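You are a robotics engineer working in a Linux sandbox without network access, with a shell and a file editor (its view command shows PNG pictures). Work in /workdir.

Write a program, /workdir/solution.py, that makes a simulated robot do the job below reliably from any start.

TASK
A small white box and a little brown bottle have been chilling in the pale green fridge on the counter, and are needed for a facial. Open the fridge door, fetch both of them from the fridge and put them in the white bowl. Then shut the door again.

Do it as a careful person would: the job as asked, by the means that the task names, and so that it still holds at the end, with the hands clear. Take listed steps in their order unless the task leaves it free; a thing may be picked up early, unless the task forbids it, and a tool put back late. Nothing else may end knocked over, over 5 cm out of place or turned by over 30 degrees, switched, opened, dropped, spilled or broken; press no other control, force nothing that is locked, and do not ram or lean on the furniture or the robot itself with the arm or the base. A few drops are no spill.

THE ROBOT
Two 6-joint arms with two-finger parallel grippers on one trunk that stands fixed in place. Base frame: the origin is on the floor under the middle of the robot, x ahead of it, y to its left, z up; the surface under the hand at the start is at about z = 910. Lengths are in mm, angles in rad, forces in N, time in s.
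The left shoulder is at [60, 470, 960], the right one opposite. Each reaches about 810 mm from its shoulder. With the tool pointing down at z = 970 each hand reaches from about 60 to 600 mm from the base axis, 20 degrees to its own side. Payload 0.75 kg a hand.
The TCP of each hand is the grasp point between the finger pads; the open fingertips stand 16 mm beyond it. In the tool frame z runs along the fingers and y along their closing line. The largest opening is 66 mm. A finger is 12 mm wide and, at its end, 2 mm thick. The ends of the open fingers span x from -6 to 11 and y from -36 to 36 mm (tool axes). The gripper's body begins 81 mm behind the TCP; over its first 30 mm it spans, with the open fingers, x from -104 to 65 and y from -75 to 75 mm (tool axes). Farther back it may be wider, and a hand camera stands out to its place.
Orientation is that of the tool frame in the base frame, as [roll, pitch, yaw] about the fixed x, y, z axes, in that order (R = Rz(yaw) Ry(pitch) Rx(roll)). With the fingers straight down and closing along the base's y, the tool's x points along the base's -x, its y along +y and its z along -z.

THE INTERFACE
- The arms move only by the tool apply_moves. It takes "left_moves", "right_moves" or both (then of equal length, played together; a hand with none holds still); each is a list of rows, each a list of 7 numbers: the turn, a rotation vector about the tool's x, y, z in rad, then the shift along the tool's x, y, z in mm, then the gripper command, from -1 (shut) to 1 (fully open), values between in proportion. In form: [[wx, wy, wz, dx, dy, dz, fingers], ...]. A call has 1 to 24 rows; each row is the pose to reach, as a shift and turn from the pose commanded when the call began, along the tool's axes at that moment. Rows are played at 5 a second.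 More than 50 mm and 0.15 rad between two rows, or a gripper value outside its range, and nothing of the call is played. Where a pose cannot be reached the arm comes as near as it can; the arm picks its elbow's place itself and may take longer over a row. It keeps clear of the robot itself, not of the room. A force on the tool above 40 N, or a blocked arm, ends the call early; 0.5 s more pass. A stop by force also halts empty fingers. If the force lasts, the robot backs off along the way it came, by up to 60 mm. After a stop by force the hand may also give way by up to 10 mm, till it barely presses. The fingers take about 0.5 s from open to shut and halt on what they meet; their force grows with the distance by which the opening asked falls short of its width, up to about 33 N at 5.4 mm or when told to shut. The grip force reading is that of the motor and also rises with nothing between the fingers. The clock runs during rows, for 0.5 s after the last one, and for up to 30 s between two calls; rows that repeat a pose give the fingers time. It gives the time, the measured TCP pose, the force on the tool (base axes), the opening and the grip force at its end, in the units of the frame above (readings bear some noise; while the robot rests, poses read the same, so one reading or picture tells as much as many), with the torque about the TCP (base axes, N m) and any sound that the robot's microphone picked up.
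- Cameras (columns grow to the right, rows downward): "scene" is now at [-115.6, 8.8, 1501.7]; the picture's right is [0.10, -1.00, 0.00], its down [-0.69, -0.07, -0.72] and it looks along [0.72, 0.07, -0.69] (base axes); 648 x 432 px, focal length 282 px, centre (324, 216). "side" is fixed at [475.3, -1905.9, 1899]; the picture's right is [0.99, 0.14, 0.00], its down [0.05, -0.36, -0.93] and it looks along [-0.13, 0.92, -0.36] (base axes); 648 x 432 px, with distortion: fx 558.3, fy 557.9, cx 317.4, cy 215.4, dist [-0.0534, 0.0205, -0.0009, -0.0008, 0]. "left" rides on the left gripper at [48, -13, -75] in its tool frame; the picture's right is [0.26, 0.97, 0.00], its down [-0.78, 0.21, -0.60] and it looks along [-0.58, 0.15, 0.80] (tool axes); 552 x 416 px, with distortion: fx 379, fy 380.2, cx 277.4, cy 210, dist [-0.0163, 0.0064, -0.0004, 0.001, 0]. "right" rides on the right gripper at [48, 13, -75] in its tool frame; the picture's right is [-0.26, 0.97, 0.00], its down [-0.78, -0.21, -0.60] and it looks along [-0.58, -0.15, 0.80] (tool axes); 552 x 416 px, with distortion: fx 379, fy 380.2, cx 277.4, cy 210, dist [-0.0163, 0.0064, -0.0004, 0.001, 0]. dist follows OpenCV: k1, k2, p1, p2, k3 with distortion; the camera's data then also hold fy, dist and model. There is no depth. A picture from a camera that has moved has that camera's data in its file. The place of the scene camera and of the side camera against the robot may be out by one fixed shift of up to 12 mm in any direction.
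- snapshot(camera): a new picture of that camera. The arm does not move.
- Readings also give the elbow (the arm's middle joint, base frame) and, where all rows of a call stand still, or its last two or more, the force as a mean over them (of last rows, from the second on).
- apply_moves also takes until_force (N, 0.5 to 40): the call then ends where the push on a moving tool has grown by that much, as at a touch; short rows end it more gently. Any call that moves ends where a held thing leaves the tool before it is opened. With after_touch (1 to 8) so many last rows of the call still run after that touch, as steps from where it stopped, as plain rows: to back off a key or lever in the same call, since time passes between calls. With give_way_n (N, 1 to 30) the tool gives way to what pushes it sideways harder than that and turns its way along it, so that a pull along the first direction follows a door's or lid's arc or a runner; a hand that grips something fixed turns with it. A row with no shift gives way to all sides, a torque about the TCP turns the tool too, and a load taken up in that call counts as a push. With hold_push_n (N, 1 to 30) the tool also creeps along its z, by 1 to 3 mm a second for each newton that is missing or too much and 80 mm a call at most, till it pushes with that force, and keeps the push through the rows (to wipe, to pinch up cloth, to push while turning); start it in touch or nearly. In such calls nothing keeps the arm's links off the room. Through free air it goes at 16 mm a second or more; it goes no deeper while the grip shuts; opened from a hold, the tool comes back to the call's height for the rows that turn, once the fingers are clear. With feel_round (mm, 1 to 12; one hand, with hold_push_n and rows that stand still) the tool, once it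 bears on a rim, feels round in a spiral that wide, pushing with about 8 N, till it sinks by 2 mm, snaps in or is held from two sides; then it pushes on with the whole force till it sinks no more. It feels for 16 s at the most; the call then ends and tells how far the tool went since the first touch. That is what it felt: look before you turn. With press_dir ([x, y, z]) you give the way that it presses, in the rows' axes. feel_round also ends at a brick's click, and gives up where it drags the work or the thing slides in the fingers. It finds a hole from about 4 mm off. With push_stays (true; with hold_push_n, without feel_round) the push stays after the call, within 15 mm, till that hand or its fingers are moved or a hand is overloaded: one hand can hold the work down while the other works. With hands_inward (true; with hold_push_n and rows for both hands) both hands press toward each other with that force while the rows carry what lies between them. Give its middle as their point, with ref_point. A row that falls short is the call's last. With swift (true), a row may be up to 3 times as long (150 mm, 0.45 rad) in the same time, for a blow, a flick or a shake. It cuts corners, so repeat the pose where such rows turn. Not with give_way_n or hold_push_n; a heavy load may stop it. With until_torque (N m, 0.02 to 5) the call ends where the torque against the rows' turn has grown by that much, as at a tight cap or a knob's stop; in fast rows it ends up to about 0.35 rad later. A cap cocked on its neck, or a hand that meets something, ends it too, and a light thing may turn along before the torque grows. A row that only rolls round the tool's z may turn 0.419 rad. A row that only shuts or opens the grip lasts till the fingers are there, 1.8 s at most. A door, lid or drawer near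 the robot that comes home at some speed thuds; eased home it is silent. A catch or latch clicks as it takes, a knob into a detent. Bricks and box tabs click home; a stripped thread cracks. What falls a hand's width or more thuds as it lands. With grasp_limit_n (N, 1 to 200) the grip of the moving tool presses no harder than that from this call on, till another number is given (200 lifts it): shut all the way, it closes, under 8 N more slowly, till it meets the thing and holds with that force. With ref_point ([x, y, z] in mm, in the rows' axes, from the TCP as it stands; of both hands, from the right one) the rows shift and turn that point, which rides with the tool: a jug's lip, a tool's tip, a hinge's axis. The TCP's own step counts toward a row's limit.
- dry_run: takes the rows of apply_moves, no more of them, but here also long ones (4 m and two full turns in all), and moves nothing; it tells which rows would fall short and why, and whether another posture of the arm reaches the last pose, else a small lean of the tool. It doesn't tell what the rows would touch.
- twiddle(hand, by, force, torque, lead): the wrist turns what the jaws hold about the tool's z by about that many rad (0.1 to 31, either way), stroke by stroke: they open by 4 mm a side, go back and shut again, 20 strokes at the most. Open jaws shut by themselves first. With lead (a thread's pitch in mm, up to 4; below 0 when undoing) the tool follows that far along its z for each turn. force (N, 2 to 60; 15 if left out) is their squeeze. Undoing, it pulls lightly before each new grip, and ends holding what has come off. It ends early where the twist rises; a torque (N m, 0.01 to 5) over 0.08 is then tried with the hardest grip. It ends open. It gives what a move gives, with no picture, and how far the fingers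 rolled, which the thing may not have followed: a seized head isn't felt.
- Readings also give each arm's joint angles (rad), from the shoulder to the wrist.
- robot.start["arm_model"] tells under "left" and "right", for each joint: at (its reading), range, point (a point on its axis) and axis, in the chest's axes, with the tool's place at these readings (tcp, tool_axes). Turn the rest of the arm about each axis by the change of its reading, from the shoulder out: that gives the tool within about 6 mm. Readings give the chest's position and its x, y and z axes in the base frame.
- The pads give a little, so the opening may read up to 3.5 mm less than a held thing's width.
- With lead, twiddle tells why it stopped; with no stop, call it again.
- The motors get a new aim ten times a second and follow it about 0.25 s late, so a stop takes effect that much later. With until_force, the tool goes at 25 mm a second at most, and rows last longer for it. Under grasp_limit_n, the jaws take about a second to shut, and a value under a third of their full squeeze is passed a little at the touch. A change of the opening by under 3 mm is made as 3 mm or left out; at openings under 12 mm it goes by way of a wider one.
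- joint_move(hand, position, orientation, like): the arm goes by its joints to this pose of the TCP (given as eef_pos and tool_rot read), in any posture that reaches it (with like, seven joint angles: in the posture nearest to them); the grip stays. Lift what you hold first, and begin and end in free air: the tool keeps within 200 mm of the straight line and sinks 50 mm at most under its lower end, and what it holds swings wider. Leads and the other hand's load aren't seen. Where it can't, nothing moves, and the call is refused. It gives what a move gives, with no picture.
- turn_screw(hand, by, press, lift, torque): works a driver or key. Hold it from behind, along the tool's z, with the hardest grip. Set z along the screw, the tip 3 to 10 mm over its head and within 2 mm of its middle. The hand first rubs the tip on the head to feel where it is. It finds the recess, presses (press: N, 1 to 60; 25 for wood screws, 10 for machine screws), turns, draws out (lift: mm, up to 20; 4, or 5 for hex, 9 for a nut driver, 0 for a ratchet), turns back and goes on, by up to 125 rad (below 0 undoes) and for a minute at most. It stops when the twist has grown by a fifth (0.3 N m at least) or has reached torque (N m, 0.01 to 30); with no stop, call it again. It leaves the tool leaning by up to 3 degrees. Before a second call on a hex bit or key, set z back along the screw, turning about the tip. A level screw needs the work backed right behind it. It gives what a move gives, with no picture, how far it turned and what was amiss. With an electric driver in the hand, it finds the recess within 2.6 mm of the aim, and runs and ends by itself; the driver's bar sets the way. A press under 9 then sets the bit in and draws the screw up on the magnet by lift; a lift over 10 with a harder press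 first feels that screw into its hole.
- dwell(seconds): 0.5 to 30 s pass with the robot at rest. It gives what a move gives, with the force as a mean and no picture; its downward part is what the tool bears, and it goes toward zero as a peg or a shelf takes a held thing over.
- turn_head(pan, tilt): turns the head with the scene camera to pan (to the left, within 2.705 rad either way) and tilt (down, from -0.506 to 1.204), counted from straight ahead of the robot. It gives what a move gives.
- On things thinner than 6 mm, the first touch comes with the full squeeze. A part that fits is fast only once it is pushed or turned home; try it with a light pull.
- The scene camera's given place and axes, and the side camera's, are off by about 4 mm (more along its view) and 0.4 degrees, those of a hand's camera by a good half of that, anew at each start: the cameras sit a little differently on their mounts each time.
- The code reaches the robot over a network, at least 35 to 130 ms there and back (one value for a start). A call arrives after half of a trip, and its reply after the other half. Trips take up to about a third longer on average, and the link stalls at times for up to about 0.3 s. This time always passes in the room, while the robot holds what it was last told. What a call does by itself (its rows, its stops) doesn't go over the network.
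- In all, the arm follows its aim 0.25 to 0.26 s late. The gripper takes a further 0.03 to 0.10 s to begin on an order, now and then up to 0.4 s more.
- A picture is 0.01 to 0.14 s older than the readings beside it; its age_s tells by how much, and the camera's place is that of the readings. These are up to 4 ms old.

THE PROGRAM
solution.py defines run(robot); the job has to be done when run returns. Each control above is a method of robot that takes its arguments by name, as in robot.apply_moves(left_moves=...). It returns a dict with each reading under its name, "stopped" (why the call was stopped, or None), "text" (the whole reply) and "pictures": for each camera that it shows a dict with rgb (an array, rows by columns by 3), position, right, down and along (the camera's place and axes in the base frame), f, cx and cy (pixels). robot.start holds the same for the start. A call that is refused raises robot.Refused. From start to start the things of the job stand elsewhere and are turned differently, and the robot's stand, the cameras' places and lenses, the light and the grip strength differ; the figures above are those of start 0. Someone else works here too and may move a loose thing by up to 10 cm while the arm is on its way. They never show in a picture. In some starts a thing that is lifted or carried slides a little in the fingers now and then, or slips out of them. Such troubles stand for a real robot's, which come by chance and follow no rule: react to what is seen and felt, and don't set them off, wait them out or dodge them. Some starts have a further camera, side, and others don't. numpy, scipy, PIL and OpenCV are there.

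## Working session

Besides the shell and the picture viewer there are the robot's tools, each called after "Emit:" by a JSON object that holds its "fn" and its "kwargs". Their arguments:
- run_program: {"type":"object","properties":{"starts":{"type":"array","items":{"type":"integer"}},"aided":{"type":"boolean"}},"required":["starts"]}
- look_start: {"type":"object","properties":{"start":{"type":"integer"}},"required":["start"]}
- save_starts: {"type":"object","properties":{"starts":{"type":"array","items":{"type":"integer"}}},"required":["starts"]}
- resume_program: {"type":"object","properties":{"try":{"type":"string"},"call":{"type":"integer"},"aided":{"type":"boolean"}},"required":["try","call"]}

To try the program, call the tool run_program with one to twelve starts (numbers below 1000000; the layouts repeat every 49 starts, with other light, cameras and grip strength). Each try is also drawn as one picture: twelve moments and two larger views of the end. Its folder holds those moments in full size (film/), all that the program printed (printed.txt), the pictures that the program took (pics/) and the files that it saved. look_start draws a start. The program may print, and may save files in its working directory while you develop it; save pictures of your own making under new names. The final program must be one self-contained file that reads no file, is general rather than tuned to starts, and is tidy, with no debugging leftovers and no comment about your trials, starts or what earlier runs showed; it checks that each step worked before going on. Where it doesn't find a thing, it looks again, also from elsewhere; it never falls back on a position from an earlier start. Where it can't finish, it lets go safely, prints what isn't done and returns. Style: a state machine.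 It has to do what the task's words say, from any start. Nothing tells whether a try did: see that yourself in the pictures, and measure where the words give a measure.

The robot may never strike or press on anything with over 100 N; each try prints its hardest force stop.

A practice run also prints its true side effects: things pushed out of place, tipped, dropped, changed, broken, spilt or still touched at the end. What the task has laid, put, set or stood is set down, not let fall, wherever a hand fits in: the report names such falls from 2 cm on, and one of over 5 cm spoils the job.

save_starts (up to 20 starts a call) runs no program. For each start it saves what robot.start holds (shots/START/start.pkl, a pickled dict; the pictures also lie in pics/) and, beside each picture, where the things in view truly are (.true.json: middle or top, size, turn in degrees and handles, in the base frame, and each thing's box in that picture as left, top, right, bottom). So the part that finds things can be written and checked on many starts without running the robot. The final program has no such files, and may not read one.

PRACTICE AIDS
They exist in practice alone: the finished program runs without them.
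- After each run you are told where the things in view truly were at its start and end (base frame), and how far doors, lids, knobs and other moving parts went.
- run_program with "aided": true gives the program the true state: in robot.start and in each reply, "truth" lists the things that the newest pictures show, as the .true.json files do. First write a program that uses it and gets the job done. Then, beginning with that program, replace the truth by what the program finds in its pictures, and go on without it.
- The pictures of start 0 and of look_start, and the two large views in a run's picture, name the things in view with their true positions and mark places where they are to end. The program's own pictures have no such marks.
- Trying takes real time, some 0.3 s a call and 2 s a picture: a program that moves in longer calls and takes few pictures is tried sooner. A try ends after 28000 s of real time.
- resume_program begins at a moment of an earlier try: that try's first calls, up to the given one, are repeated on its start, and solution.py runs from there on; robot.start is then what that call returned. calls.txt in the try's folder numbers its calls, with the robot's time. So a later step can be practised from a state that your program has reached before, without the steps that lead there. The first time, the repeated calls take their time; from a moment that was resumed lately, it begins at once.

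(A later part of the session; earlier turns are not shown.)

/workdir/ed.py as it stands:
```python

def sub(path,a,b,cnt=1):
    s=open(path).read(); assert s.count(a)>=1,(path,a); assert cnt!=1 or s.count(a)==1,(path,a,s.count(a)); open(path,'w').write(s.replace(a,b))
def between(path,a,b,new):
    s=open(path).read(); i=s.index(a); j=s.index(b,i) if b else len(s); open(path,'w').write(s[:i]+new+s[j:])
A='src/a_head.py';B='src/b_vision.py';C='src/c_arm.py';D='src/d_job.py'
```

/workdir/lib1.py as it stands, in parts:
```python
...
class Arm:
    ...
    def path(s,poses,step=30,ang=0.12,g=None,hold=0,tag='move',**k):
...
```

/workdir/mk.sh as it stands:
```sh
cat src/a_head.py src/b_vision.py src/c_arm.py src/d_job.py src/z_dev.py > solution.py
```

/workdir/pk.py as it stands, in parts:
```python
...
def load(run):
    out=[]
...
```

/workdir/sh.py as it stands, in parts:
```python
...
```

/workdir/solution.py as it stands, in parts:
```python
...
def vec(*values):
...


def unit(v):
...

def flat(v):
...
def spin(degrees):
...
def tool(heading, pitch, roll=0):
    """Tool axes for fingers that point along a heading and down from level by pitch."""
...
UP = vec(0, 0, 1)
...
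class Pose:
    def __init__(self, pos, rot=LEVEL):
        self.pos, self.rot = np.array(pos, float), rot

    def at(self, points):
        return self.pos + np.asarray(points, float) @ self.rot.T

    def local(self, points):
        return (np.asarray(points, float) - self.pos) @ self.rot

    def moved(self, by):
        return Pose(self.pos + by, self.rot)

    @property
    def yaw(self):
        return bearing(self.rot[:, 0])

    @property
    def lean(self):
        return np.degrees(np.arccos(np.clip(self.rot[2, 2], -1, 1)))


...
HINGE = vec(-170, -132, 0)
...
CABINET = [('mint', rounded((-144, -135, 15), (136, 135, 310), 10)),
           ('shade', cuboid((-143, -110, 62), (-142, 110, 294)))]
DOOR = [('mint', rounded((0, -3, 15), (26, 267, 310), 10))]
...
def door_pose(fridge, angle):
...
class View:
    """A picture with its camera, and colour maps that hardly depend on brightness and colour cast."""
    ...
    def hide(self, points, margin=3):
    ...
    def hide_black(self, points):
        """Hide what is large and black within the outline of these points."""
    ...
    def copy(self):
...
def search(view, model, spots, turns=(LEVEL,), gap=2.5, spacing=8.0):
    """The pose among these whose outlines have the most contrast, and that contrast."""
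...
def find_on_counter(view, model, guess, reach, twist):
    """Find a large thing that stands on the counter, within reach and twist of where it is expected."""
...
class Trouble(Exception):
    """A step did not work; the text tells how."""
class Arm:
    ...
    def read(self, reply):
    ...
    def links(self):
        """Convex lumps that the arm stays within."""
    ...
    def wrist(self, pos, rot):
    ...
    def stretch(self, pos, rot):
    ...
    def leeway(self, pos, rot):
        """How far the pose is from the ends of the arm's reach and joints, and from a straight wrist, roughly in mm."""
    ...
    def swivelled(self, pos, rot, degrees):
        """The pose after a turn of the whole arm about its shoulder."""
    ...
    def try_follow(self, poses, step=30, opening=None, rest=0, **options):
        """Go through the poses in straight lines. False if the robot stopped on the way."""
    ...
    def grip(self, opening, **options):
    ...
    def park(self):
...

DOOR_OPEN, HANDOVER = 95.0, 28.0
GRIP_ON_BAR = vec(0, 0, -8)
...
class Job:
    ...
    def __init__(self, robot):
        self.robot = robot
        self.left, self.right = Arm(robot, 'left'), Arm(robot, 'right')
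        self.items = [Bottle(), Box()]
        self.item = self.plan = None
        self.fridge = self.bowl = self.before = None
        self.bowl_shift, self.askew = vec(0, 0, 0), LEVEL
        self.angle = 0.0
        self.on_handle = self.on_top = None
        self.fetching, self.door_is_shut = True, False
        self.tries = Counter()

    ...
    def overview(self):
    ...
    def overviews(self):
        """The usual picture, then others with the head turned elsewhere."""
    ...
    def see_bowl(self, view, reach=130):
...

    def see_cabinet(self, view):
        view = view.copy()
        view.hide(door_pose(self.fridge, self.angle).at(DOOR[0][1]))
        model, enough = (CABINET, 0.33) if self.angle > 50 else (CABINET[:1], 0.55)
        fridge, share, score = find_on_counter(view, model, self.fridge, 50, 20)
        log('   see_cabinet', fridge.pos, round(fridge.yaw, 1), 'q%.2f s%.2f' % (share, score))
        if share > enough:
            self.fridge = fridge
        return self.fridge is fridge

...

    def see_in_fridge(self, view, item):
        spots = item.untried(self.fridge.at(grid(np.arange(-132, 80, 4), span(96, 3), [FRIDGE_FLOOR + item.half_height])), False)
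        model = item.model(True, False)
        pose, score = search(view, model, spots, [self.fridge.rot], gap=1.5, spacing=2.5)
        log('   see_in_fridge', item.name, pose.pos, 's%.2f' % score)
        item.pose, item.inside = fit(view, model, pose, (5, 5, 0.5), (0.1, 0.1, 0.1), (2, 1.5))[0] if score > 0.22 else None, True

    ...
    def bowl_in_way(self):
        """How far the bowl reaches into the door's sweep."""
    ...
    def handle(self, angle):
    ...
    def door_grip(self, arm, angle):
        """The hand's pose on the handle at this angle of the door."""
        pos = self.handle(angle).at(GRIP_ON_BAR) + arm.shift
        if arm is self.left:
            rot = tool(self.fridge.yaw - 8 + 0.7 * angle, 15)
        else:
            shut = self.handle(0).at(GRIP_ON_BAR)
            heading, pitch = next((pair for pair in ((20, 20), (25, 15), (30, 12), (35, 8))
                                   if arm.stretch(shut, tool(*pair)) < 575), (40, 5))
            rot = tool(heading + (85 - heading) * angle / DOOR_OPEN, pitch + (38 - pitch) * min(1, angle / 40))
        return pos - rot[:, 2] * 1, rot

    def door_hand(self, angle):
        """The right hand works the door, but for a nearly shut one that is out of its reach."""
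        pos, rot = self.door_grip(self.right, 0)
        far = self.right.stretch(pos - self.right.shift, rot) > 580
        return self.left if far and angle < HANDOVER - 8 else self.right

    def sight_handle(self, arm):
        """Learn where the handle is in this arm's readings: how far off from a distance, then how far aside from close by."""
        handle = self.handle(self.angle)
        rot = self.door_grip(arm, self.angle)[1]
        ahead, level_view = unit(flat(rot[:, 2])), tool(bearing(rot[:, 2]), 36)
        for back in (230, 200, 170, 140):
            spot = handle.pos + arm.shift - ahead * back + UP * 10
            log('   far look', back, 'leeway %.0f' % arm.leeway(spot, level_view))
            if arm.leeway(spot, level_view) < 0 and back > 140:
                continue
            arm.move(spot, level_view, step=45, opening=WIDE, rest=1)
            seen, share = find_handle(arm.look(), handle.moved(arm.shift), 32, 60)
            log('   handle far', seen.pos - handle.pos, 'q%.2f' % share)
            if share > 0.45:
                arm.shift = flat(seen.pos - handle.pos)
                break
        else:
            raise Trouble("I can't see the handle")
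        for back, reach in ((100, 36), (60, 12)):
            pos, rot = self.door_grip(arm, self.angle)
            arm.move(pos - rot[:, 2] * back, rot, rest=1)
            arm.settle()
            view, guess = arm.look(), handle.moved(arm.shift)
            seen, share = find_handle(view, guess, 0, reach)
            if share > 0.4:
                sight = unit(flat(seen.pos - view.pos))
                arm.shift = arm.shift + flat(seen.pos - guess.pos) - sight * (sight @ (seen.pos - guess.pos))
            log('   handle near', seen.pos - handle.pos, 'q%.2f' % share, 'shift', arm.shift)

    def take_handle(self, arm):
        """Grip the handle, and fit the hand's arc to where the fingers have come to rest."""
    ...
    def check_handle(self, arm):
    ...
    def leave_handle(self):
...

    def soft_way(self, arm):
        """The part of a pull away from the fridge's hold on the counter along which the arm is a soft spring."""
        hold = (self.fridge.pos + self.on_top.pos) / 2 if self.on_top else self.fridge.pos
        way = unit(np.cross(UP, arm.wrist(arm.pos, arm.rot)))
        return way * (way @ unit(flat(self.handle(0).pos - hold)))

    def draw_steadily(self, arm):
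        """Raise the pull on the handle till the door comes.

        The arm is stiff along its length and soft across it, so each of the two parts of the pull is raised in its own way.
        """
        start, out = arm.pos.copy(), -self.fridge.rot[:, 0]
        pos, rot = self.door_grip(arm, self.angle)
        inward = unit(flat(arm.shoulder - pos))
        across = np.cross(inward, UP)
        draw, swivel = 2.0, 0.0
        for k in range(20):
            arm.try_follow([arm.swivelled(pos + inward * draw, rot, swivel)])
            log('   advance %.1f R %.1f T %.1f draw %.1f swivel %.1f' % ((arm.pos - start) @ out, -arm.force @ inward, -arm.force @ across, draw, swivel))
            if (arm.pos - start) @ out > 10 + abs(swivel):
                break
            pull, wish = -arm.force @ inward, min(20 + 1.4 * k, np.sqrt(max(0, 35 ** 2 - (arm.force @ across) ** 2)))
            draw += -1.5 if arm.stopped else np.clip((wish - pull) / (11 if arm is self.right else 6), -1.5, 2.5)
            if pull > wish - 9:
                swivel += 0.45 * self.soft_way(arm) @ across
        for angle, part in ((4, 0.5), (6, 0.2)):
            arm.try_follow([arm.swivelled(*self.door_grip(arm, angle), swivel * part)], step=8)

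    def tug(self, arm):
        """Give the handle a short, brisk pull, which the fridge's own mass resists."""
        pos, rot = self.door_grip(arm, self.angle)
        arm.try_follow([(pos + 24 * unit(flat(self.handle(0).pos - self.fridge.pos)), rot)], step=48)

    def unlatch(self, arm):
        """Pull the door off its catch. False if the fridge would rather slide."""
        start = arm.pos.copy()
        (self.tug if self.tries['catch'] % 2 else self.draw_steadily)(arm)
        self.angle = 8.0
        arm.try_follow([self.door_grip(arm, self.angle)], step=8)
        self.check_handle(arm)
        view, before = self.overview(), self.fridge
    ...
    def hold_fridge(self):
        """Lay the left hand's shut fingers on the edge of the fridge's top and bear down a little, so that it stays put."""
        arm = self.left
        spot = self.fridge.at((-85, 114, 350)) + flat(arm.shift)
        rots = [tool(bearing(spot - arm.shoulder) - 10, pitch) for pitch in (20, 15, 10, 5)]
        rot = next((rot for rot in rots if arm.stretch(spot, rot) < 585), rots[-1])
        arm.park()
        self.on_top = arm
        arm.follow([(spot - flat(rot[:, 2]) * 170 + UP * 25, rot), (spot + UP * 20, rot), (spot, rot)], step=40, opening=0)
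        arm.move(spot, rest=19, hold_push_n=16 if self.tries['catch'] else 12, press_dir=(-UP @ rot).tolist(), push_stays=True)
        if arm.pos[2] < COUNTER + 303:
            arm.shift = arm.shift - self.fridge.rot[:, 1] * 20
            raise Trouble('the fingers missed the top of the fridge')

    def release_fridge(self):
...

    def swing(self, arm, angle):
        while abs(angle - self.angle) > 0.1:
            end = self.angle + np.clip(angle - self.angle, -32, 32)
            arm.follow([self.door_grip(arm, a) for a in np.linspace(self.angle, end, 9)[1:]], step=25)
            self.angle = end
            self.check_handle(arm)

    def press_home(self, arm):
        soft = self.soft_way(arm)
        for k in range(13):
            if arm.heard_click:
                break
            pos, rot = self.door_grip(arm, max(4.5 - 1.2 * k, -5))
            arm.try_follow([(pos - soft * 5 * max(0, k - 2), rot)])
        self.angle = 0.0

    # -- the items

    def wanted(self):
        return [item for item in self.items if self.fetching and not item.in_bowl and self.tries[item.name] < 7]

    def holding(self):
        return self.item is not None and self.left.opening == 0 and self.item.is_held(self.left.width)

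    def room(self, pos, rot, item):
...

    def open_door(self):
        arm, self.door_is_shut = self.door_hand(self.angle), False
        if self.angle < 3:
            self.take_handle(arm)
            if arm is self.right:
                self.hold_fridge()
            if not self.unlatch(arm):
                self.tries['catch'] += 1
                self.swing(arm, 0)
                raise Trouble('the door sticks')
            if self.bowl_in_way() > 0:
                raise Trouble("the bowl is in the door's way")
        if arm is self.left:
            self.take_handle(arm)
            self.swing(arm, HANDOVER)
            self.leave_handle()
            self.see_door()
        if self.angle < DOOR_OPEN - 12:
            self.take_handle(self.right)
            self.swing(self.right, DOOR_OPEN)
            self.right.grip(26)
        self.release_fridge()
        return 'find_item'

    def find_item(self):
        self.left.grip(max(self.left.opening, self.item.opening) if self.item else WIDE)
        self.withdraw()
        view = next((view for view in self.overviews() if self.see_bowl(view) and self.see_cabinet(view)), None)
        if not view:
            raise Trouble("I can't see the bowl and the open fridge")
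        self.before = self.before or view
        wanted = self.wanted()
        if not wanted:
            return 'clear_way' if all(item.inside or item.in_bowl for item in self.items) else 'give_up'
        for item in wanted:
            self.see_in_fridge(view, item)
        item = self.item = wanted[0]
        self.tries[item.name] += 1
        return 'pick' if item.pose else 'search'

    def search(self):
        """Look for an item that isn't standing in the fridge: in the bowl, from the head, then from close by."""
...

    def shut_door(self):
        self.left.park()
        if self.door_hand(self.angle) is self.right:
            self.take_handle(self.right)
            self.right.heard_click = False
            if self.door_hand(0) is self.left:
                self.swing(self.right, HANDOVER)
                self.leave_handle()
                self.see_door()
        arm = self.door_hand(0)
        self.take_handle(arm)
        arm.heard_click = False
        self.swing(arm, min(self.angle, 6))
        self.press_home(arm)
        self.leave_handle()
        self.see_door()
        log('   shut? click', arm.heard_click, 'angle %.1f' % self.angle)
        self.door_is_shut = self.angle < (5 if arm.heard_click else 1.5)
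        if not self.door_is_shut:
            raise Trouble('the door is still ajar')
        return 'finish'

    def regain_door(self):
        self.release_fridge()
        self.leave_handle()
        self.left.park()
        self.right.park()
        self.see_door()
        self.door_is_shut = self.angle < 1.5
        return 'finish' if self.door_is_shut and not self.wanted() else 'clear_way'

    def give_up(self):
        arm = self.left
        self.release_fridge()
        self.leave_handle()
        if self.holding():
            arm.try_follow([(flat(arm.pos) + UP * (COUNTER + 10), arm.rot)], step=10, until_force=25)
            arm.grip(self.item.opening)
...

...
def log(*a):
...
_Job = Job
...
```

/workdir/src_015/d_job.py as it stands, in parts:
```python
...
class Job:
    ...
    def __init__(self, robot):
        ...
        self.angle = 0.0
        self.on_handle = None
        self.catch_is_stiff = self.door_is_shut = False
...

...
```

```bash
cd /workdir && python3 sh.py 024_start13 | cut -c1-200 | tail -32; python3 sh.py 020_start10 | cut -c1-200 | tail -16; grep -h "see_door" runs/0{19,20,24}_*/log.txt | awk '{print $(NF-1), $NF}' | sort | uniq -c | awk '{printf "%s%s ", $2,$3}' | fold -w 200
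```

```text
 see_cabinet [647.8 -69.2 910. ] -1.3 q0.60 s0.45
== clear_way
 lack -85.9
== shut_door
193 joint_move l t248 at [259.1 449.9 1200.6] err [-20.9 149.9 0.6] F [-5.8 -0.5 -11.7] w 65.8
194 grip r t249 at [211.5 -223.3 1063.3] err [13.9 -1.1 5.7] F [2.4 0.6 -0.8] w 11.0
 anchor [7.4 11.4 0. ] shift [-23.1 11. 0. ] angle 93.2
195 swing r t251 at [233.4 -90.5 1060.9] err [5.5 -0.4 3.3] F [-10.1 -10.1 -4.3] w 9.0
196 swing r t253 at [321.3 11.6 1059.3] err [8.3 -2.2 1.8] F [-8.1 -15.1 -9.2] w 8.6
197 swing r t256 at [402.2 59.4 1058.9] err [-1. 7.2 1.5] F [-17.3 -19.1 -7.2] w 8.4
198 press_home r t256 at [405.2 63. 1059. ] err [-4.2 9.7 1.6] F [-18.9 -20.1 -5.7] w 8.4
199 press_home r t257 at [407.2 65.4 1058.9] err [-7.2 11.2 1.5] F [-20.5 -18.8 -6.3] w 8.4
200 press_home r t258 at [410.6 69.2 1058.8] err [-8.9 14.3 1.4] F [-19.8 -17.1 -6.6] w 8.4
201 press_home r t259 at [413.8 72.6 1058.9] err [-15.3 18.9 1.6] F [-23.4 -15.2 -5.4] w 8.4
202 press_home r t260 at [417.5 77.3 1059.1] err [-21.3 24.9 1.8] F [-25.9 -17. -6. ] w 8.4
203 press_home r t260 at [419.5 79.6 1058.9] err [-29. 28.5 1.6] F [-27.8 -16.9 -6. ] w 8.4
204 press_home r t261 at [422.7 83.2 1059. ] err [-35.5 33.6 1.7] F [-30.6 -16.2 -5.9] w 8.4
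205 press_home r t262 at [425.9 86.9 1059.1] err [-42. 38.9 1.8] F [-32.8 -16.1 -7.6] w 8.4
206 press_home r t263 at [429.4 90.6 1059.1] err [-47.8 44.3 1.8] F [-35.4 -15.8 -6.1] w 8.4
207 press_home r t264 at [429.4 92.1 1059.1] err [-52.4 47.6 1.8] F [0.8 4.4 2.5] w 8.4 STOP stopped in row 1 (right hand): the force on the tool passed its limit at 40 N (the readings are from after 
208 press_home r t265 at [428. 90.5 1059.2] err [-58.4 47.8 1.9] F [-7.4 -19.5 -4.3] w 8.4 STOP stopped in row 3 (right hand): the force on the tool passed its limit at 40 N (the readings are from aft
209 press_home r t266 at [430. 90.2 1059.2] err [-61. 49.3 1.9] F [-29.7 -4.1 -2. ] w 8.4
210 press_home r t267 at [430.5 90.4 1059.2] err [-65.1 51.3 1.9] F [-37.3 -14.2 -4.2] w 8.4
211 relax r t269 at [431.8 88.5 1058.8] err [1.3 -1.9 1.5] F [-9.1 -27.7 -4.6] w 8.4
212 grip r t271 at [431.3 88.9 1058.8] err [0.8 -1.5 1.5] F [-1.3 -3.3 -1.5] w 36.2
213 leave_handle r t275 at [283.5 -50.8 1150.2] err [0.8 5.3 -4.5] F [4. 16.7 2.1] w 36.2
214 joint_move r t277 at [264.6 -449.2 1196.2] err [-18.1 -393.1 41.5] F [1.4 2.8 -7.8] w 36.2
215 overview SNAP scene door [469, -19, 1070] 10.3 | fridge [648, -48, 1065] -99.0 | box [499, 63, 928] -101.0 90
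 see_door [461.7 -166.5 910. ] -0.5 q0.70 s0.50
 see_cabinet [683.9 -53.6 910. ] -21.6 q0.54 s0.29
 shut? click False angle 0.8
== finish
115 joint_move l t143 at [258.9 450.3 1200.3] err [-21.1 150.3 0.3] F [-6.1 -1.2 -13. ] w 65.7
116 grip r t144 at [204.7 -328.2 1058.2] err [1.8 -2.6 0.6] F [-0.6 0.2 1.4] w 11.7
 anchor [-23.1 -9.9 0. ] shift [-16.7 8.6 0. ] angle 100.5
117 swing r t146 at [211.2 -197.7 1064.5] err [-0.5 -4.1 6.9] F [-10.3 -11.4 2.2] w 11.7
118 swing r t149 at [285.8 -81.5 1064.2] err [0.2 -0.1 6.6] F [-6.2 -7.2 -0.8] w 11.7
119 swing r t151 at [403.4 -30.3 1060.9] err [2.3 -3.7 3.5] F [-7.1 -12.2 -0.5] w 11.7
120 press_home r t152 at [412.5 -30. 1060.4] err [5.1 -4.5 3. ] F [-4.9 -9.1 -0.8] w 11.7 heard: click
121 relax r t153 at [412.9 -30. 1060.3] err [0.4 0. 2.9] F [-10.8 -1.4 2.1] w 11.7
122 grip r t155 at [412.8 -29.7 1060.5] err [0.3 0.3 3.1] F [-1.1 -2.3 -0.3] w 35.7
123 leave_handle r t157 at [331.6 -80.6 1145.2] err [8.1 0.2 -15.9] F [1.6 -0.6 -9.9] w 35.7
124 joint_move r t159 at [264.7 -449.2 1196.2] err [-58.8 -368.4 35.1] F [2.8 2.3 -10.4] w 35.7
125 overview SNAP scene door [461, -145, 1070] 0.0 | fridge [618, -150, 1065] -91.0
 see_door [459. -276.3 910. ] -2.5 q0.78 s0.51
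 see_cabinet [639.6 -154.1 910. ] -0.4 q0.74 s0.40
 shut? click True angle -2.1
== finish
-100.067| -101.090| -109.0| -111.0115| -87.0| -88.0| -89.0| -90.0| 100.0| 107.0| 116.0| 118.0| 122.048| 67.0| 70.0| 73.0| 74.0| 81.0| 87.0| 88.0| 89.0| 91.0| 92.0| 93.0| 95.0| 96.0| 98.0| 99.0| q0.05s
0.10 q0.07s0.09 q0.12s0.09 q0.13s0.09 q0.13s0.10 q0.14s0.09 q0.14s0.10 q0.14s0.15 q0.15s0.15 q0.16s0.16 q0.16s0.17 q0.17s0.15 q0.17s0.17 q0.45s0.23 q0.56s0.29 q0.68s0.47 q0.70s0.50 q0.71s0.47 q0.71s0.
48 q0.71s0.49 q0.71s0.50 q0.71s0.51 q0.72s0.49 q0.72s0.50 q0.72s0.51 q0.72s0.52 q0.73s0.50 q0.73s0.52 q0.74s0.52 q0.76s0.51 q0.77s0.50 q0.78s0.51 q0.85s0.54 q0.86s0.56 q0.87s0.55 q0.87s0.57 q0.88s0.56
 q0.88s0.59 q0.89s0.55 q0.89s0.58 
```

```bash
cd /workdir && for d in runs/0{19,20,24,25,26}_*; do grep -B2 "press_home.*click" $d/log.txt | grep press_home | sed -E 's/.* (l|r) t[0-9]+ at .* err (\[[^]]*\]).*F (\[[^]]*\]).*/\1\2/' | tr -s ' ' | tr '\n' ' '; echo ${d:5}; done | cut -c1-200
```

```text
r[-3.6 1.7 0.8] r[-5.9 4. 1.4] r[-11.9 7. 1. ] 019_start1
r[ 5.8 -4. 4.3] 019_start10
r[-4.5 0.1 -4.8] r[-6.8 2.3 -4.7] r[-6.9 3.2 -4.6] 019_start2
l[0.5 2.3 0.8] l[-1.8 1.1 0.8] l[-3.2 -0.1 1. ] 019_start26
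r[-0.4 -2.7 21. ] r[ 0.9 -2.9 21. ] r[ 1. -3. 21.] 019_start29
r[-5. 1.1 4.3] r[-5.9 3.5 4.6] r[-11.7 4.6 4. ] 019_start3
r[-0.8 -0.1 7.8] r[-0.1 -0.3 8.1] r[-1.1 1.1 8.1] 019_start4
r[ -7.9 1.7 -17.8] r[ -8.6 1.8 -18.2] r[ -7.6 1.8 -17.9] 019_start46
019_start48
r[-2.2 -2.3 13.9] r[-1.2 -2.1 13.9] r[-3. -0.2 14.1] 019_start5
r[0.2 1.7 3.7] r[-1.5 3.5 3.5] r[-6.2 5.6 3.7] 019_start6
r[-2.7 -0.6 -4.5] r[-1.9 -0.6 -4.6] r[-4. 0.2 -4.5] 019_start7
r[ 5.1 -4.5 3. ] 020_start10
r[-7.3 4. 8.6] r[-9.5 7.1 8.7] r[-11.9 9.1 8.4] 020_start15
r[-8.4 3.3 -2.7] r[-10.1 5.8 -2.7] r[-11.2 6.8 -2.5] 020_start2
020_start4
r[-6. 2. -0.6] r[-9.4 4.8 -0.5] r[-12.2 6.7 -0.5] 020_start44
r[ -5.3 -1.1 -19.6] r[ -4.7 -1. -19.6] r[ -6. 0. -19.5] 020_start46
l[-0.9 2. 2.1] l[-2.4 0.8 2.3] l[-3.1 -0.1 2.7] 020_start48
r[-3.5 -0.8 15.9] r[-3.9 1.1 16.1] r[-10.9 2.3 15.7] 020_start5
l[-4.7 -2.4 3.4] l[-5.2 -3.5 3.5] l[-3.1 -3.8 3.8] 020_start57
r[-1.7 -1.4 -1.4] r[-2.3 -1.7 -1.7] r[-4.4 -0.4 -1.6] 020_start7
l[ 1.4 3.1 -0.6] l[-0.2 2.8 -0.4] l[0.6 2.3 0.3] 020_start85
l[ 0.3 1.2 -2.7] l[ 0.1 1. -2.8] l[ 0.3 0.5 -2.6] 020_start89
r[-9.8 0.2 1.1] r[-11.1 2.8 1.3] r[-11.3 4.6 1.5] 024_start0
r[ 2.1 -3.5 -1.2] r[ 4.1 -3.6 -1.3] r[ 1.5 -1.7 -1.4] 024_start1
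r[ 1.3 -2.2 20.3] r[-0.4 -2.7 20.3] r[-4.9 -0.9 20.4] 024_start11
024_start13
r[-7.4 3.4 -3.8] r[-10.7 5.5 -3.8] r[-11.5 6.8 -4. ] 024_start2
r[-0.3 -2.9 -2.9] r[ 0.9 -3. -3.1] r[ 1.5 -3.9 -3.5] 024_start22
r[-4. -0.5 3.3] r[-4.7 1.4 3.7] r[-11.2 3.8 3.1] 024_start3
024_start9
r[-3. -0.5 -0.8] r[-5.1 1.9 -0.7] r[-9.5 4.6 -0.9] 025_start0
025_start12
025_start13
025_start14
r[-9.8 5.1 0.9] r[-13.2 7.7 0.7] r[-14.6 9. 0.6] 025_start18
025_start20
r[-5.5 1.8 7.3] r[-8.4 5.6 7.4] r[-9.7 7.8 7.7] 025_start23
025_start9
l[ 3.2 0.2 -1.6] l[ 3.3 0.4 -1.7] l[ 1.2 -0.5 -1.5] l[ 9.3 3.7 -1.8] l[10.1 3.5 -1.6] l[10.2 3.3 -1.6] l[ 4.8 3.2 -1.8] l[ 5.8 3.1 -1.8] l[ 5.1 2.4 -1.9] 026_start10
l[ 2.1 0.4 -1.9] l[ 3.1 0.5 -1.8] l[ 1.6 -0.7 -1.9] l[ 7.9 1.4 -1.6] l[ 8.1 1.2 -1.6] l[11.1 1.5 -1.7] l[-0. 0. -1.5] l[ 1.3 0. -1.8] l[ 0.9 -0.7 -1.7] 026_start12
l[ 0.6 -0.1 -2.3] l[ 0.5 -0. -2.4] l[ 1.3 -0.6 -2.4] l[ 3.2 0.3 -2.1] l[ 4.9 0.6 -1.9] l[ 3.7 -0.4 -2. ] l[ 5.5 0.6 -1.8] l[ 5.7 0.5 -1.7] l[ 4.6 -0.4 -1.7] 026_start16
l[ 0.9 -0.2 -1.2] l[ 2.2 0.1 -1.4] l[ 1.7 -0.9 -1.3] l[ 5.2 1.2 -0.9] l[ 6.6 1.2 -1.2] l[ 8.3 1.6 -1.1] l[-0.3 0.4 -1.2] l[ 1.4 0.7 -1.1] l[ 1. -0.3 -1.2] 026_start18
l[ 1.5 -0.1 -1.3] l[ 2.2 -0. -1.5] l[ 2.4 -0.8 -1.2] l[ 6.3 0.6 -1.4] l[ 6.9 0.6 -1.3] l[ 4.7 -1.2 -1.3] l[ 1.2 -0.4 -1.3] l[ 0.6 -1.5 -1.3] l[-2.2 -3.1 -1.5] 026_start19
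l[ 0.5 -0.1 0.6] l[ 0.3 -0.1 0.5] l[ 1.6 -0.5 0.7] l[4. 0.9 0.8] l[4.6 0.9 0.7] l[ 3.5 -0.4 0.9] l[0.8 0.5 0.8] l[-1. -0.4 0.8] l[-3.7 -1.8 0.5] 026_start20
l[-1.2 -0.4 -1. ] l[-0.7 0.2 -1. ] l[-0.3 -0.6 -0.7] l[ 3.8 0.7 -1. ] l[ 3.3 0.8 -0.7] l[ 6. 1.4 -0.8] 026_start4
l[ 3. 0.1 -1.7] l[ 4.1 0.5 -1.8] l[ 2.5 -0.6 -2. ] l[ 8. 2. -1.8] l[ 8.1 1.7 -2. ] l[11. 2.2 -1.8] l[ 5.7 1.2 -1.7] l[ 6. 1.2 -1.7] l[ 4.5 0.1 -1.7] 026_start44
```

```bash
cd /workdir && cp -r src src_026 && cat > /tmp/e.py <<'E'
import sys; sys.path.insert(0,'/workdir')
from ed import *
between(D,"    def see_cabinet(self, view):","    def see_in_fridge(",'''    def fit_cabinet(self, view, *angles):
        """The fridge's pose and the share of its outline that agrees, leaving out the door at these angles."""
        view = view.copy()
        for angle in angles:
            view.hide(door_pose(self.fridge, angle).at(DOOR[0][1]))
        fridge, share, score = find_on_counter(view, CABINET if min(angles) > 50 else CABINET[:1], self.fridge, 50, 20)
        log('   see_cabinet', fridge.pos, round(fridge.yaw, 1), 'q%.2f s%.2f' % (share, score))
        return fridge, share if score > 0.17 else 0

    def see_cabinet(self, view):
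        fridge, share = self.fit_cabinet(view, self.angle)
        if share > (0.33 if self.angle > 50 else 0.55):
            self.fridge = fridge
        return self.fridge is fridge

    def see_door(self):
        """Measure the door's angle; the hands have to be away from it."""
        for view in self.overviews():
            door, share, score = find_on_counter(view, DOOR, door_pose(self.fridge, self.angle), 35, 30)
            log('   see_door', door.pos, round(door.yaw, 1), 'q%.2f s%.2f' % (share, score))
            if share > 0.35:
                self.angle = door.yaw - self.fridge.yaw
                if not self.see_cabinet(view) or self.angle < 50:
                    self.fridge = Pose(door.pos - self.fridge.rot @ HINGE, self.fridge.rot)
                self.angle = door.yaw - self.fridge.yaw
                self.see_bowl(view)
                return
        raise Trouble("I can't see the door")

''')
sub(D,'''            rot = tool(self.fridge.yaw - 8 + 0.7 * angle, 15)
''','''            pos, rot = pos + UP * 16, tool(self.fridge.yaw - 8 + 0.7 * angle, 15)
''')
sub(D,"return pos - rot[:, 2] * 1, rot","return pos - rot[:, 2], rot")
between(D,"    def door_hand(self, angle):","    def sight_handle(",'''    def handover(self):
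        """The door's angle at which it changes hands: as wide as the left hand reaches with ease."""
        return next((angle for angle in (28, 24, 20) if self.left.leeway(*self.door_grip(self.left, angle)) > 10), 16)

''')
between(D,"    def soft_way(self, arm):","    def swing(self",'''    def soft_way(self, arm):
        """The part of a pull on the handle, away from the fridge's middle, along which the arm is a soft spring."""
        way = unit(np.cross(UP, arm.wrist(arm.pos, arm.rot)))
        return way * (way @ unit(flat(self.handle(0).pos - self.fridge.pos)))

    def draw_steadily(self, arm):
        """Raise the pull on the handle till the door comes.

        The arm is stiff along its length and soft across it, so each of the two parts of the pull is raised in its own way.
        """
        start, out = arm.pos.copy(), -self.fridge.rot[:, 0]
        pos, rot = self.door_grip(arm, self.angle)
        inward = unit(flat(arm.shoulder - pos))
        across = np.cross(inward, UP)
        draw, swivel = 2.0, 0.0
        for k in range(20):
            arm.try_follow([arm.swivelled(pos + inward * draw, rot, swivel)])
            log('   advance %.1f R %.1f T %.1f draw %.1f swivel %.1f' % ((arm.pos - start) @ out, -arm.force @ inward, -arm.force @ across, draw, swivel))
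            if (arm.pos - start) @ out > 10 + abs(swivel):
                break
            pull, wish = -arm.force @ inward, min(20 + 1.4 * k, np.sqrt(max(0, 35 ** 2 - (arm.force @ across) ** 2)))
            draw += -1.5 if arm.stopped else np.clip((wish - pull) / 6, -1.5, 2.5)
            if pull > wish - 9:
                swivel += 0.45 * self.soft_way(arm) @ across
        for angle, part in ((4, 0.5), (6, 0.2)):
            arm.try_follow([arm.swivelled(*self.door_grip(arm, angle), swivel * part)], step=8)

    def tug(self, arm):
        """Give the handle a short, brisk pull, which the fridge's own mass resists."""
        pos, rot = self.door_grip(arm, self.angle)
        way = unit(flat(self.handle(0).pos - self.fridge.pos))
        arm.try_follow([(pos + way * (16 + 8 * self.tries['catch']), rot)], step=48)

    def unlatch(self, arm):
        """Pull the door off its catch, and see that the fridge itself has stayed put."""
        start = arm.pos.copy()
        before, share_before = self.fit_cabinet(self.overview(), 0, AJAR)
        (self.tug if self.tries['catch'] else self.draw_steadily)(arm)
        arm.try_follow([self.door_grip(arm, AJAR)], step=8)
        self.check_handle(arm)
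        view = self.overview()
        after, share_after = self.fit_cabinet(view, 0, AJAR)
        self.see_bowl(view)
        self.angle = AJAR
        slid = min(share_before, share_after) > 0.45 and np.linalg.norm(after.pos - before.pos) > 10
        log('   slid %.1f' % np.linalg.norm(after.pos - before.pos), 'came %.1f' % ((start - arm.pos) @ self.fridge.rot[:, 0]))
        if slid or (start - arm.pos) @ self.fridge.rot[:, 0] < 22:
            self.tries['catch'] += 1
            self.swing(arm, 0)
            raise Trouble('the door sticks')

''')
between(D,"    def press_home(self, arm):","    # -- the items",'''    def press_home(self, arm):
        """Ease the door on till its catch clicks, or till something holds the hand back."""
        soft = self.soft_way(arm)
        for k in range(13):
            if arm.heard_click or np.linalg.norm(flat(arm.pos - arm.goal)) > 32:
                break
            pos, rot = self.door_grip(arm, max(4.5 - 1.2 * k, -5))
            if not arm.try_follow([(pos - soft * 5 * max(0, k - 2), rot)]):
                break
        self.angle = 0.0

''')
between(D,"    def open_door(self):","    def find_item(self):",'''    def open_door(self):
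        """The left hand draws the door off its catch; the right one swings it wide and stays by the handle."""
        if self.angle < self.handover() - 8:
            self.take_handle(self.left)
            if self.angle < 3:
                self.unlatch(self.left)
            self.door_is_shut = False
            if self.bowl_in_way() > 5:
                raise Trouble("the bowl is in the door's way")
            self.swing(self.left, self.handover())
            self.leave_handle()
            self.see_door()
            if self.angle < AJAR or self.bowl_in_way() > 5:
                raise Trouble('the door is not free to swing')
        self.door_is_shut = False
        if self.angle < DOOR_OPEN - 12:
            self.take_handle(self.right)
            self.swing(self.right, DOOR_OPEN)
            self.right.grip(26)
        return 'find_item'

''')
between(D,"    def shut_door(self):","    def give_up(self):",'''    def shut_door(self):
        """The right hand shuts the door; where the shut door is far for it, the left one does the last part."""
        self.left.park()
        arm = self.right
        if arm.stretch(self.handle(0).at(GRIP_ON_BAR), tool(20, 20)) > 560:
            if self.angle > self.handover() + 8:
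                self.take_handle(arm)
                self.swing(arm, self.handover())
                self.leave_handle()
                self.see_door()
            arm = self.left
        arm.heard_click = False
        self.take_handle(arm)
        self.swing(arm, min(self.angle, 6))
        self.press_home(arm)
        self.leave_handle()
        self.see_door()
        log('   shut? click', arm.heard_click, 'angle %.1f' % self.angle)
        self.door_is_shut = arm.heard_click and self.angle < 6
        if not self.door_is_shut:
            self.tries['shut_door'] += 1
            raise Trouble('the door has not clicked shut')
        return 'finish'

    def regain_door(self):
        self.leave_handle()
        self.left.park()
        self.right.park()
        self.see_door()
        return 'finish' if self.angle < 1.5 and not self.wanted() else 'clear_way'

''')
sub(D,"        arm = self.left\n        self.release_fridge()\n","        arm = self.left\n")
sub(D,"DOOR_OPEN, HANDOVER = 95.0, 28.0","AJAR, DOOR_OPEN = 8.0, 95.0")
sub(D,"self.on_handle = self.on_top = None","self.on_handle = None")
sub(D,"self.fetching, self.door_is_shut = True, False","self.fetching = self.door_is_shut = True")
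sub(D,"return 'clear_way' if all(item.inside or item.in_bowl for item in self.items) else 'give_up'","return 'give_up' if any(item.astray for item in self.items) else 'clear_way'")
sub(D,'''    @property
    def opening(self):''','''    @property
    def astray(self):
        """Whether it has been moved and is neither in the bowl nor seen in the fridge."""
        return bool(self.way_out) and not self.in_bowl and not (self.pose and self.inside)

    @property
    def opening(self):''')
E
python3 /tmp/e.py && sh mk.sh && grep -n "HANDOVER\|door_hand\|on_top\|release_fridge" solution.py; cat > t29.py <<'E'
import pickle,numpy as np,re
import solution as S, pk
S.log=lambda *a:None
class R: start=pickle.load(open('shots/0/start.pkl','rb')); Refused=Exception
j=S._Job(R)
for s in (4,20,18,10,44,12,16,19):
    run='026_start%d'%s; L=[x for x in pk.load(run) if x[1]=='scene']
    f=[float(v) for v in re.search(r'fridge \[\s*(\S+)\s+(\S+)\s+\S+\s*\] (\S+)',open('runs/'+run+'/log.txt').read().split('   fridge',1)[1].join(['fridge',''])).groups()]
    out=[]
    for k in range(3):
        res=[]
        for tag,cam,d in (L[2+4*k],L[4+4*k]):
            v=S.View(d['pictures']['scene'])
            for side in ('left','right'):
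                a=getattr(j,side); a.pos,a.rot=d['arms'][side][:2]; q=np.array(d['arms'][side][3]); 
                a.elbow=a.shoulder+S.Rotation.from_euler('ZY',(-a.sign*q[0],q[1]+S.CRANK)).apply(S.UP*S.UPPER_ARM)
                for l in a.links(): v.hide_black(l)
            j.fridge=S.Pose(S.vec(f[0],f[1],910),S.spin(f[2]))
            res.append(j.fit_cabinet(v,0,8))
        out.append('%.2f %.2f %s %.1f'%(res[0][1],res[1][1],(res[1][0].pos-res[0][0].pos)[:2],res[1][0].yaw-res[0][0].yaw))
    print(s,' | '.join(out))
E
python3 t29.py
```

```text
4 0.66 0.61 [ 0.3 -0.5] -0.2 | 0.67 0.62 [0.1 0.9] -0.7 | 0.62 0.56 [-16.5   7.2] 4.0
20 0.73 0.73 [-0.5  0.2] -0.0 | 0.73 0.73 [-0.6 -0.4] -0.1 | 0.73 0.73 [ 0.2 -0.1] -0.3
18 0.72 0.72 [-0.   0.1] -0.1 | 0.72 0.72 [-0.9 -0.5] -0.2 | 0.72 0.72 [-1.1 -0.4] 0.4
10 0.77 0.77 [0.  0.1] 0.1 | 0.76 0.75 [-2.4 -1.4] -1.1 | 0.75 0.72 [-0.9  0.2] -0.2
44 0.73 0.73 [-0.2  0. ] -0.1 | 0.73 0.73 [0.6 0. ] -0.4 | 0.73 0.73 [-0.8 -0.1] 0.0
12 0.00 0.00 [-1.9  0.7] -0.3 | 0.00 0.00 [1. 0.] 0.2 | 0.00 0.00 [2.1 0.3] 0.3
16 0.70 0.72 [-0.   0.1] 0.1 | 0.72 0.72 [-0.4 -0.3] -0.1 | 0.70 0.72 [-0.2 -0. ] 0.1
19 0.73 0.73 [-0.5  0.1] 0.1 | 0.73 0.73 [-0.4  0.2] 0.2 | 0.73 0.73 [-0.3 -0. ] 0.3
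```

```bash
cd /workdir && grep -n "SNAP scene" runs/026_start12/log.txt | head -4 | cut -c1-100; grep "fridge \[" runs/026_start12/log.txt | head -2 | cut -c1-200; python3 - <<'E'
import pk,cv2,numpy as np
import solution as S
L=[x for x in pk.load('026_start12') if x[1]=='scene']
d=L[2][2]; v=S.View(d['pictures']['scene'])
im=np.asarray(d['pictures']['scene']['rgb'])[:,:,::-1]
m=np.clip(v.maps['mint']*100+128,0,255).astype(np.uint8)
cv2.imwrite('m.png',np.hstack([im,cv2.cvtColor(m,cv2.COLOR_GRAY2BGR)]))
E
```

```text
4:4 survey.overviews.overview SNAP scene door [463, -49, 1070] 0.0 | bowl [350, 212, 938] -34.0 | fr
9:7 survey.sight_bowl.overview SNAP scene door [463, -49, 1070] 0.0 | bowl [350, 212, 938] -34.0 | f
34:22 open_door.overview SNAP scene door [463, -50, 1070] -0.0 | bowl [350, 212, 938] -34.0 | fridge
57:35 open_door.overview SNAP scene door [447, -49, 1070] 6.7 | bowl [350, 212, 938] -34.0 | fridge 
4 survey.overviews.overview SNAP scene door [463, -49, 1070] 0.0 | bowl [350, 212, 938] -34.0 | fridge [620, -50, 1065] -90.0 |
   fridge [621.3 -44.9 910. ] 0.2 q0.64 s0.44
```

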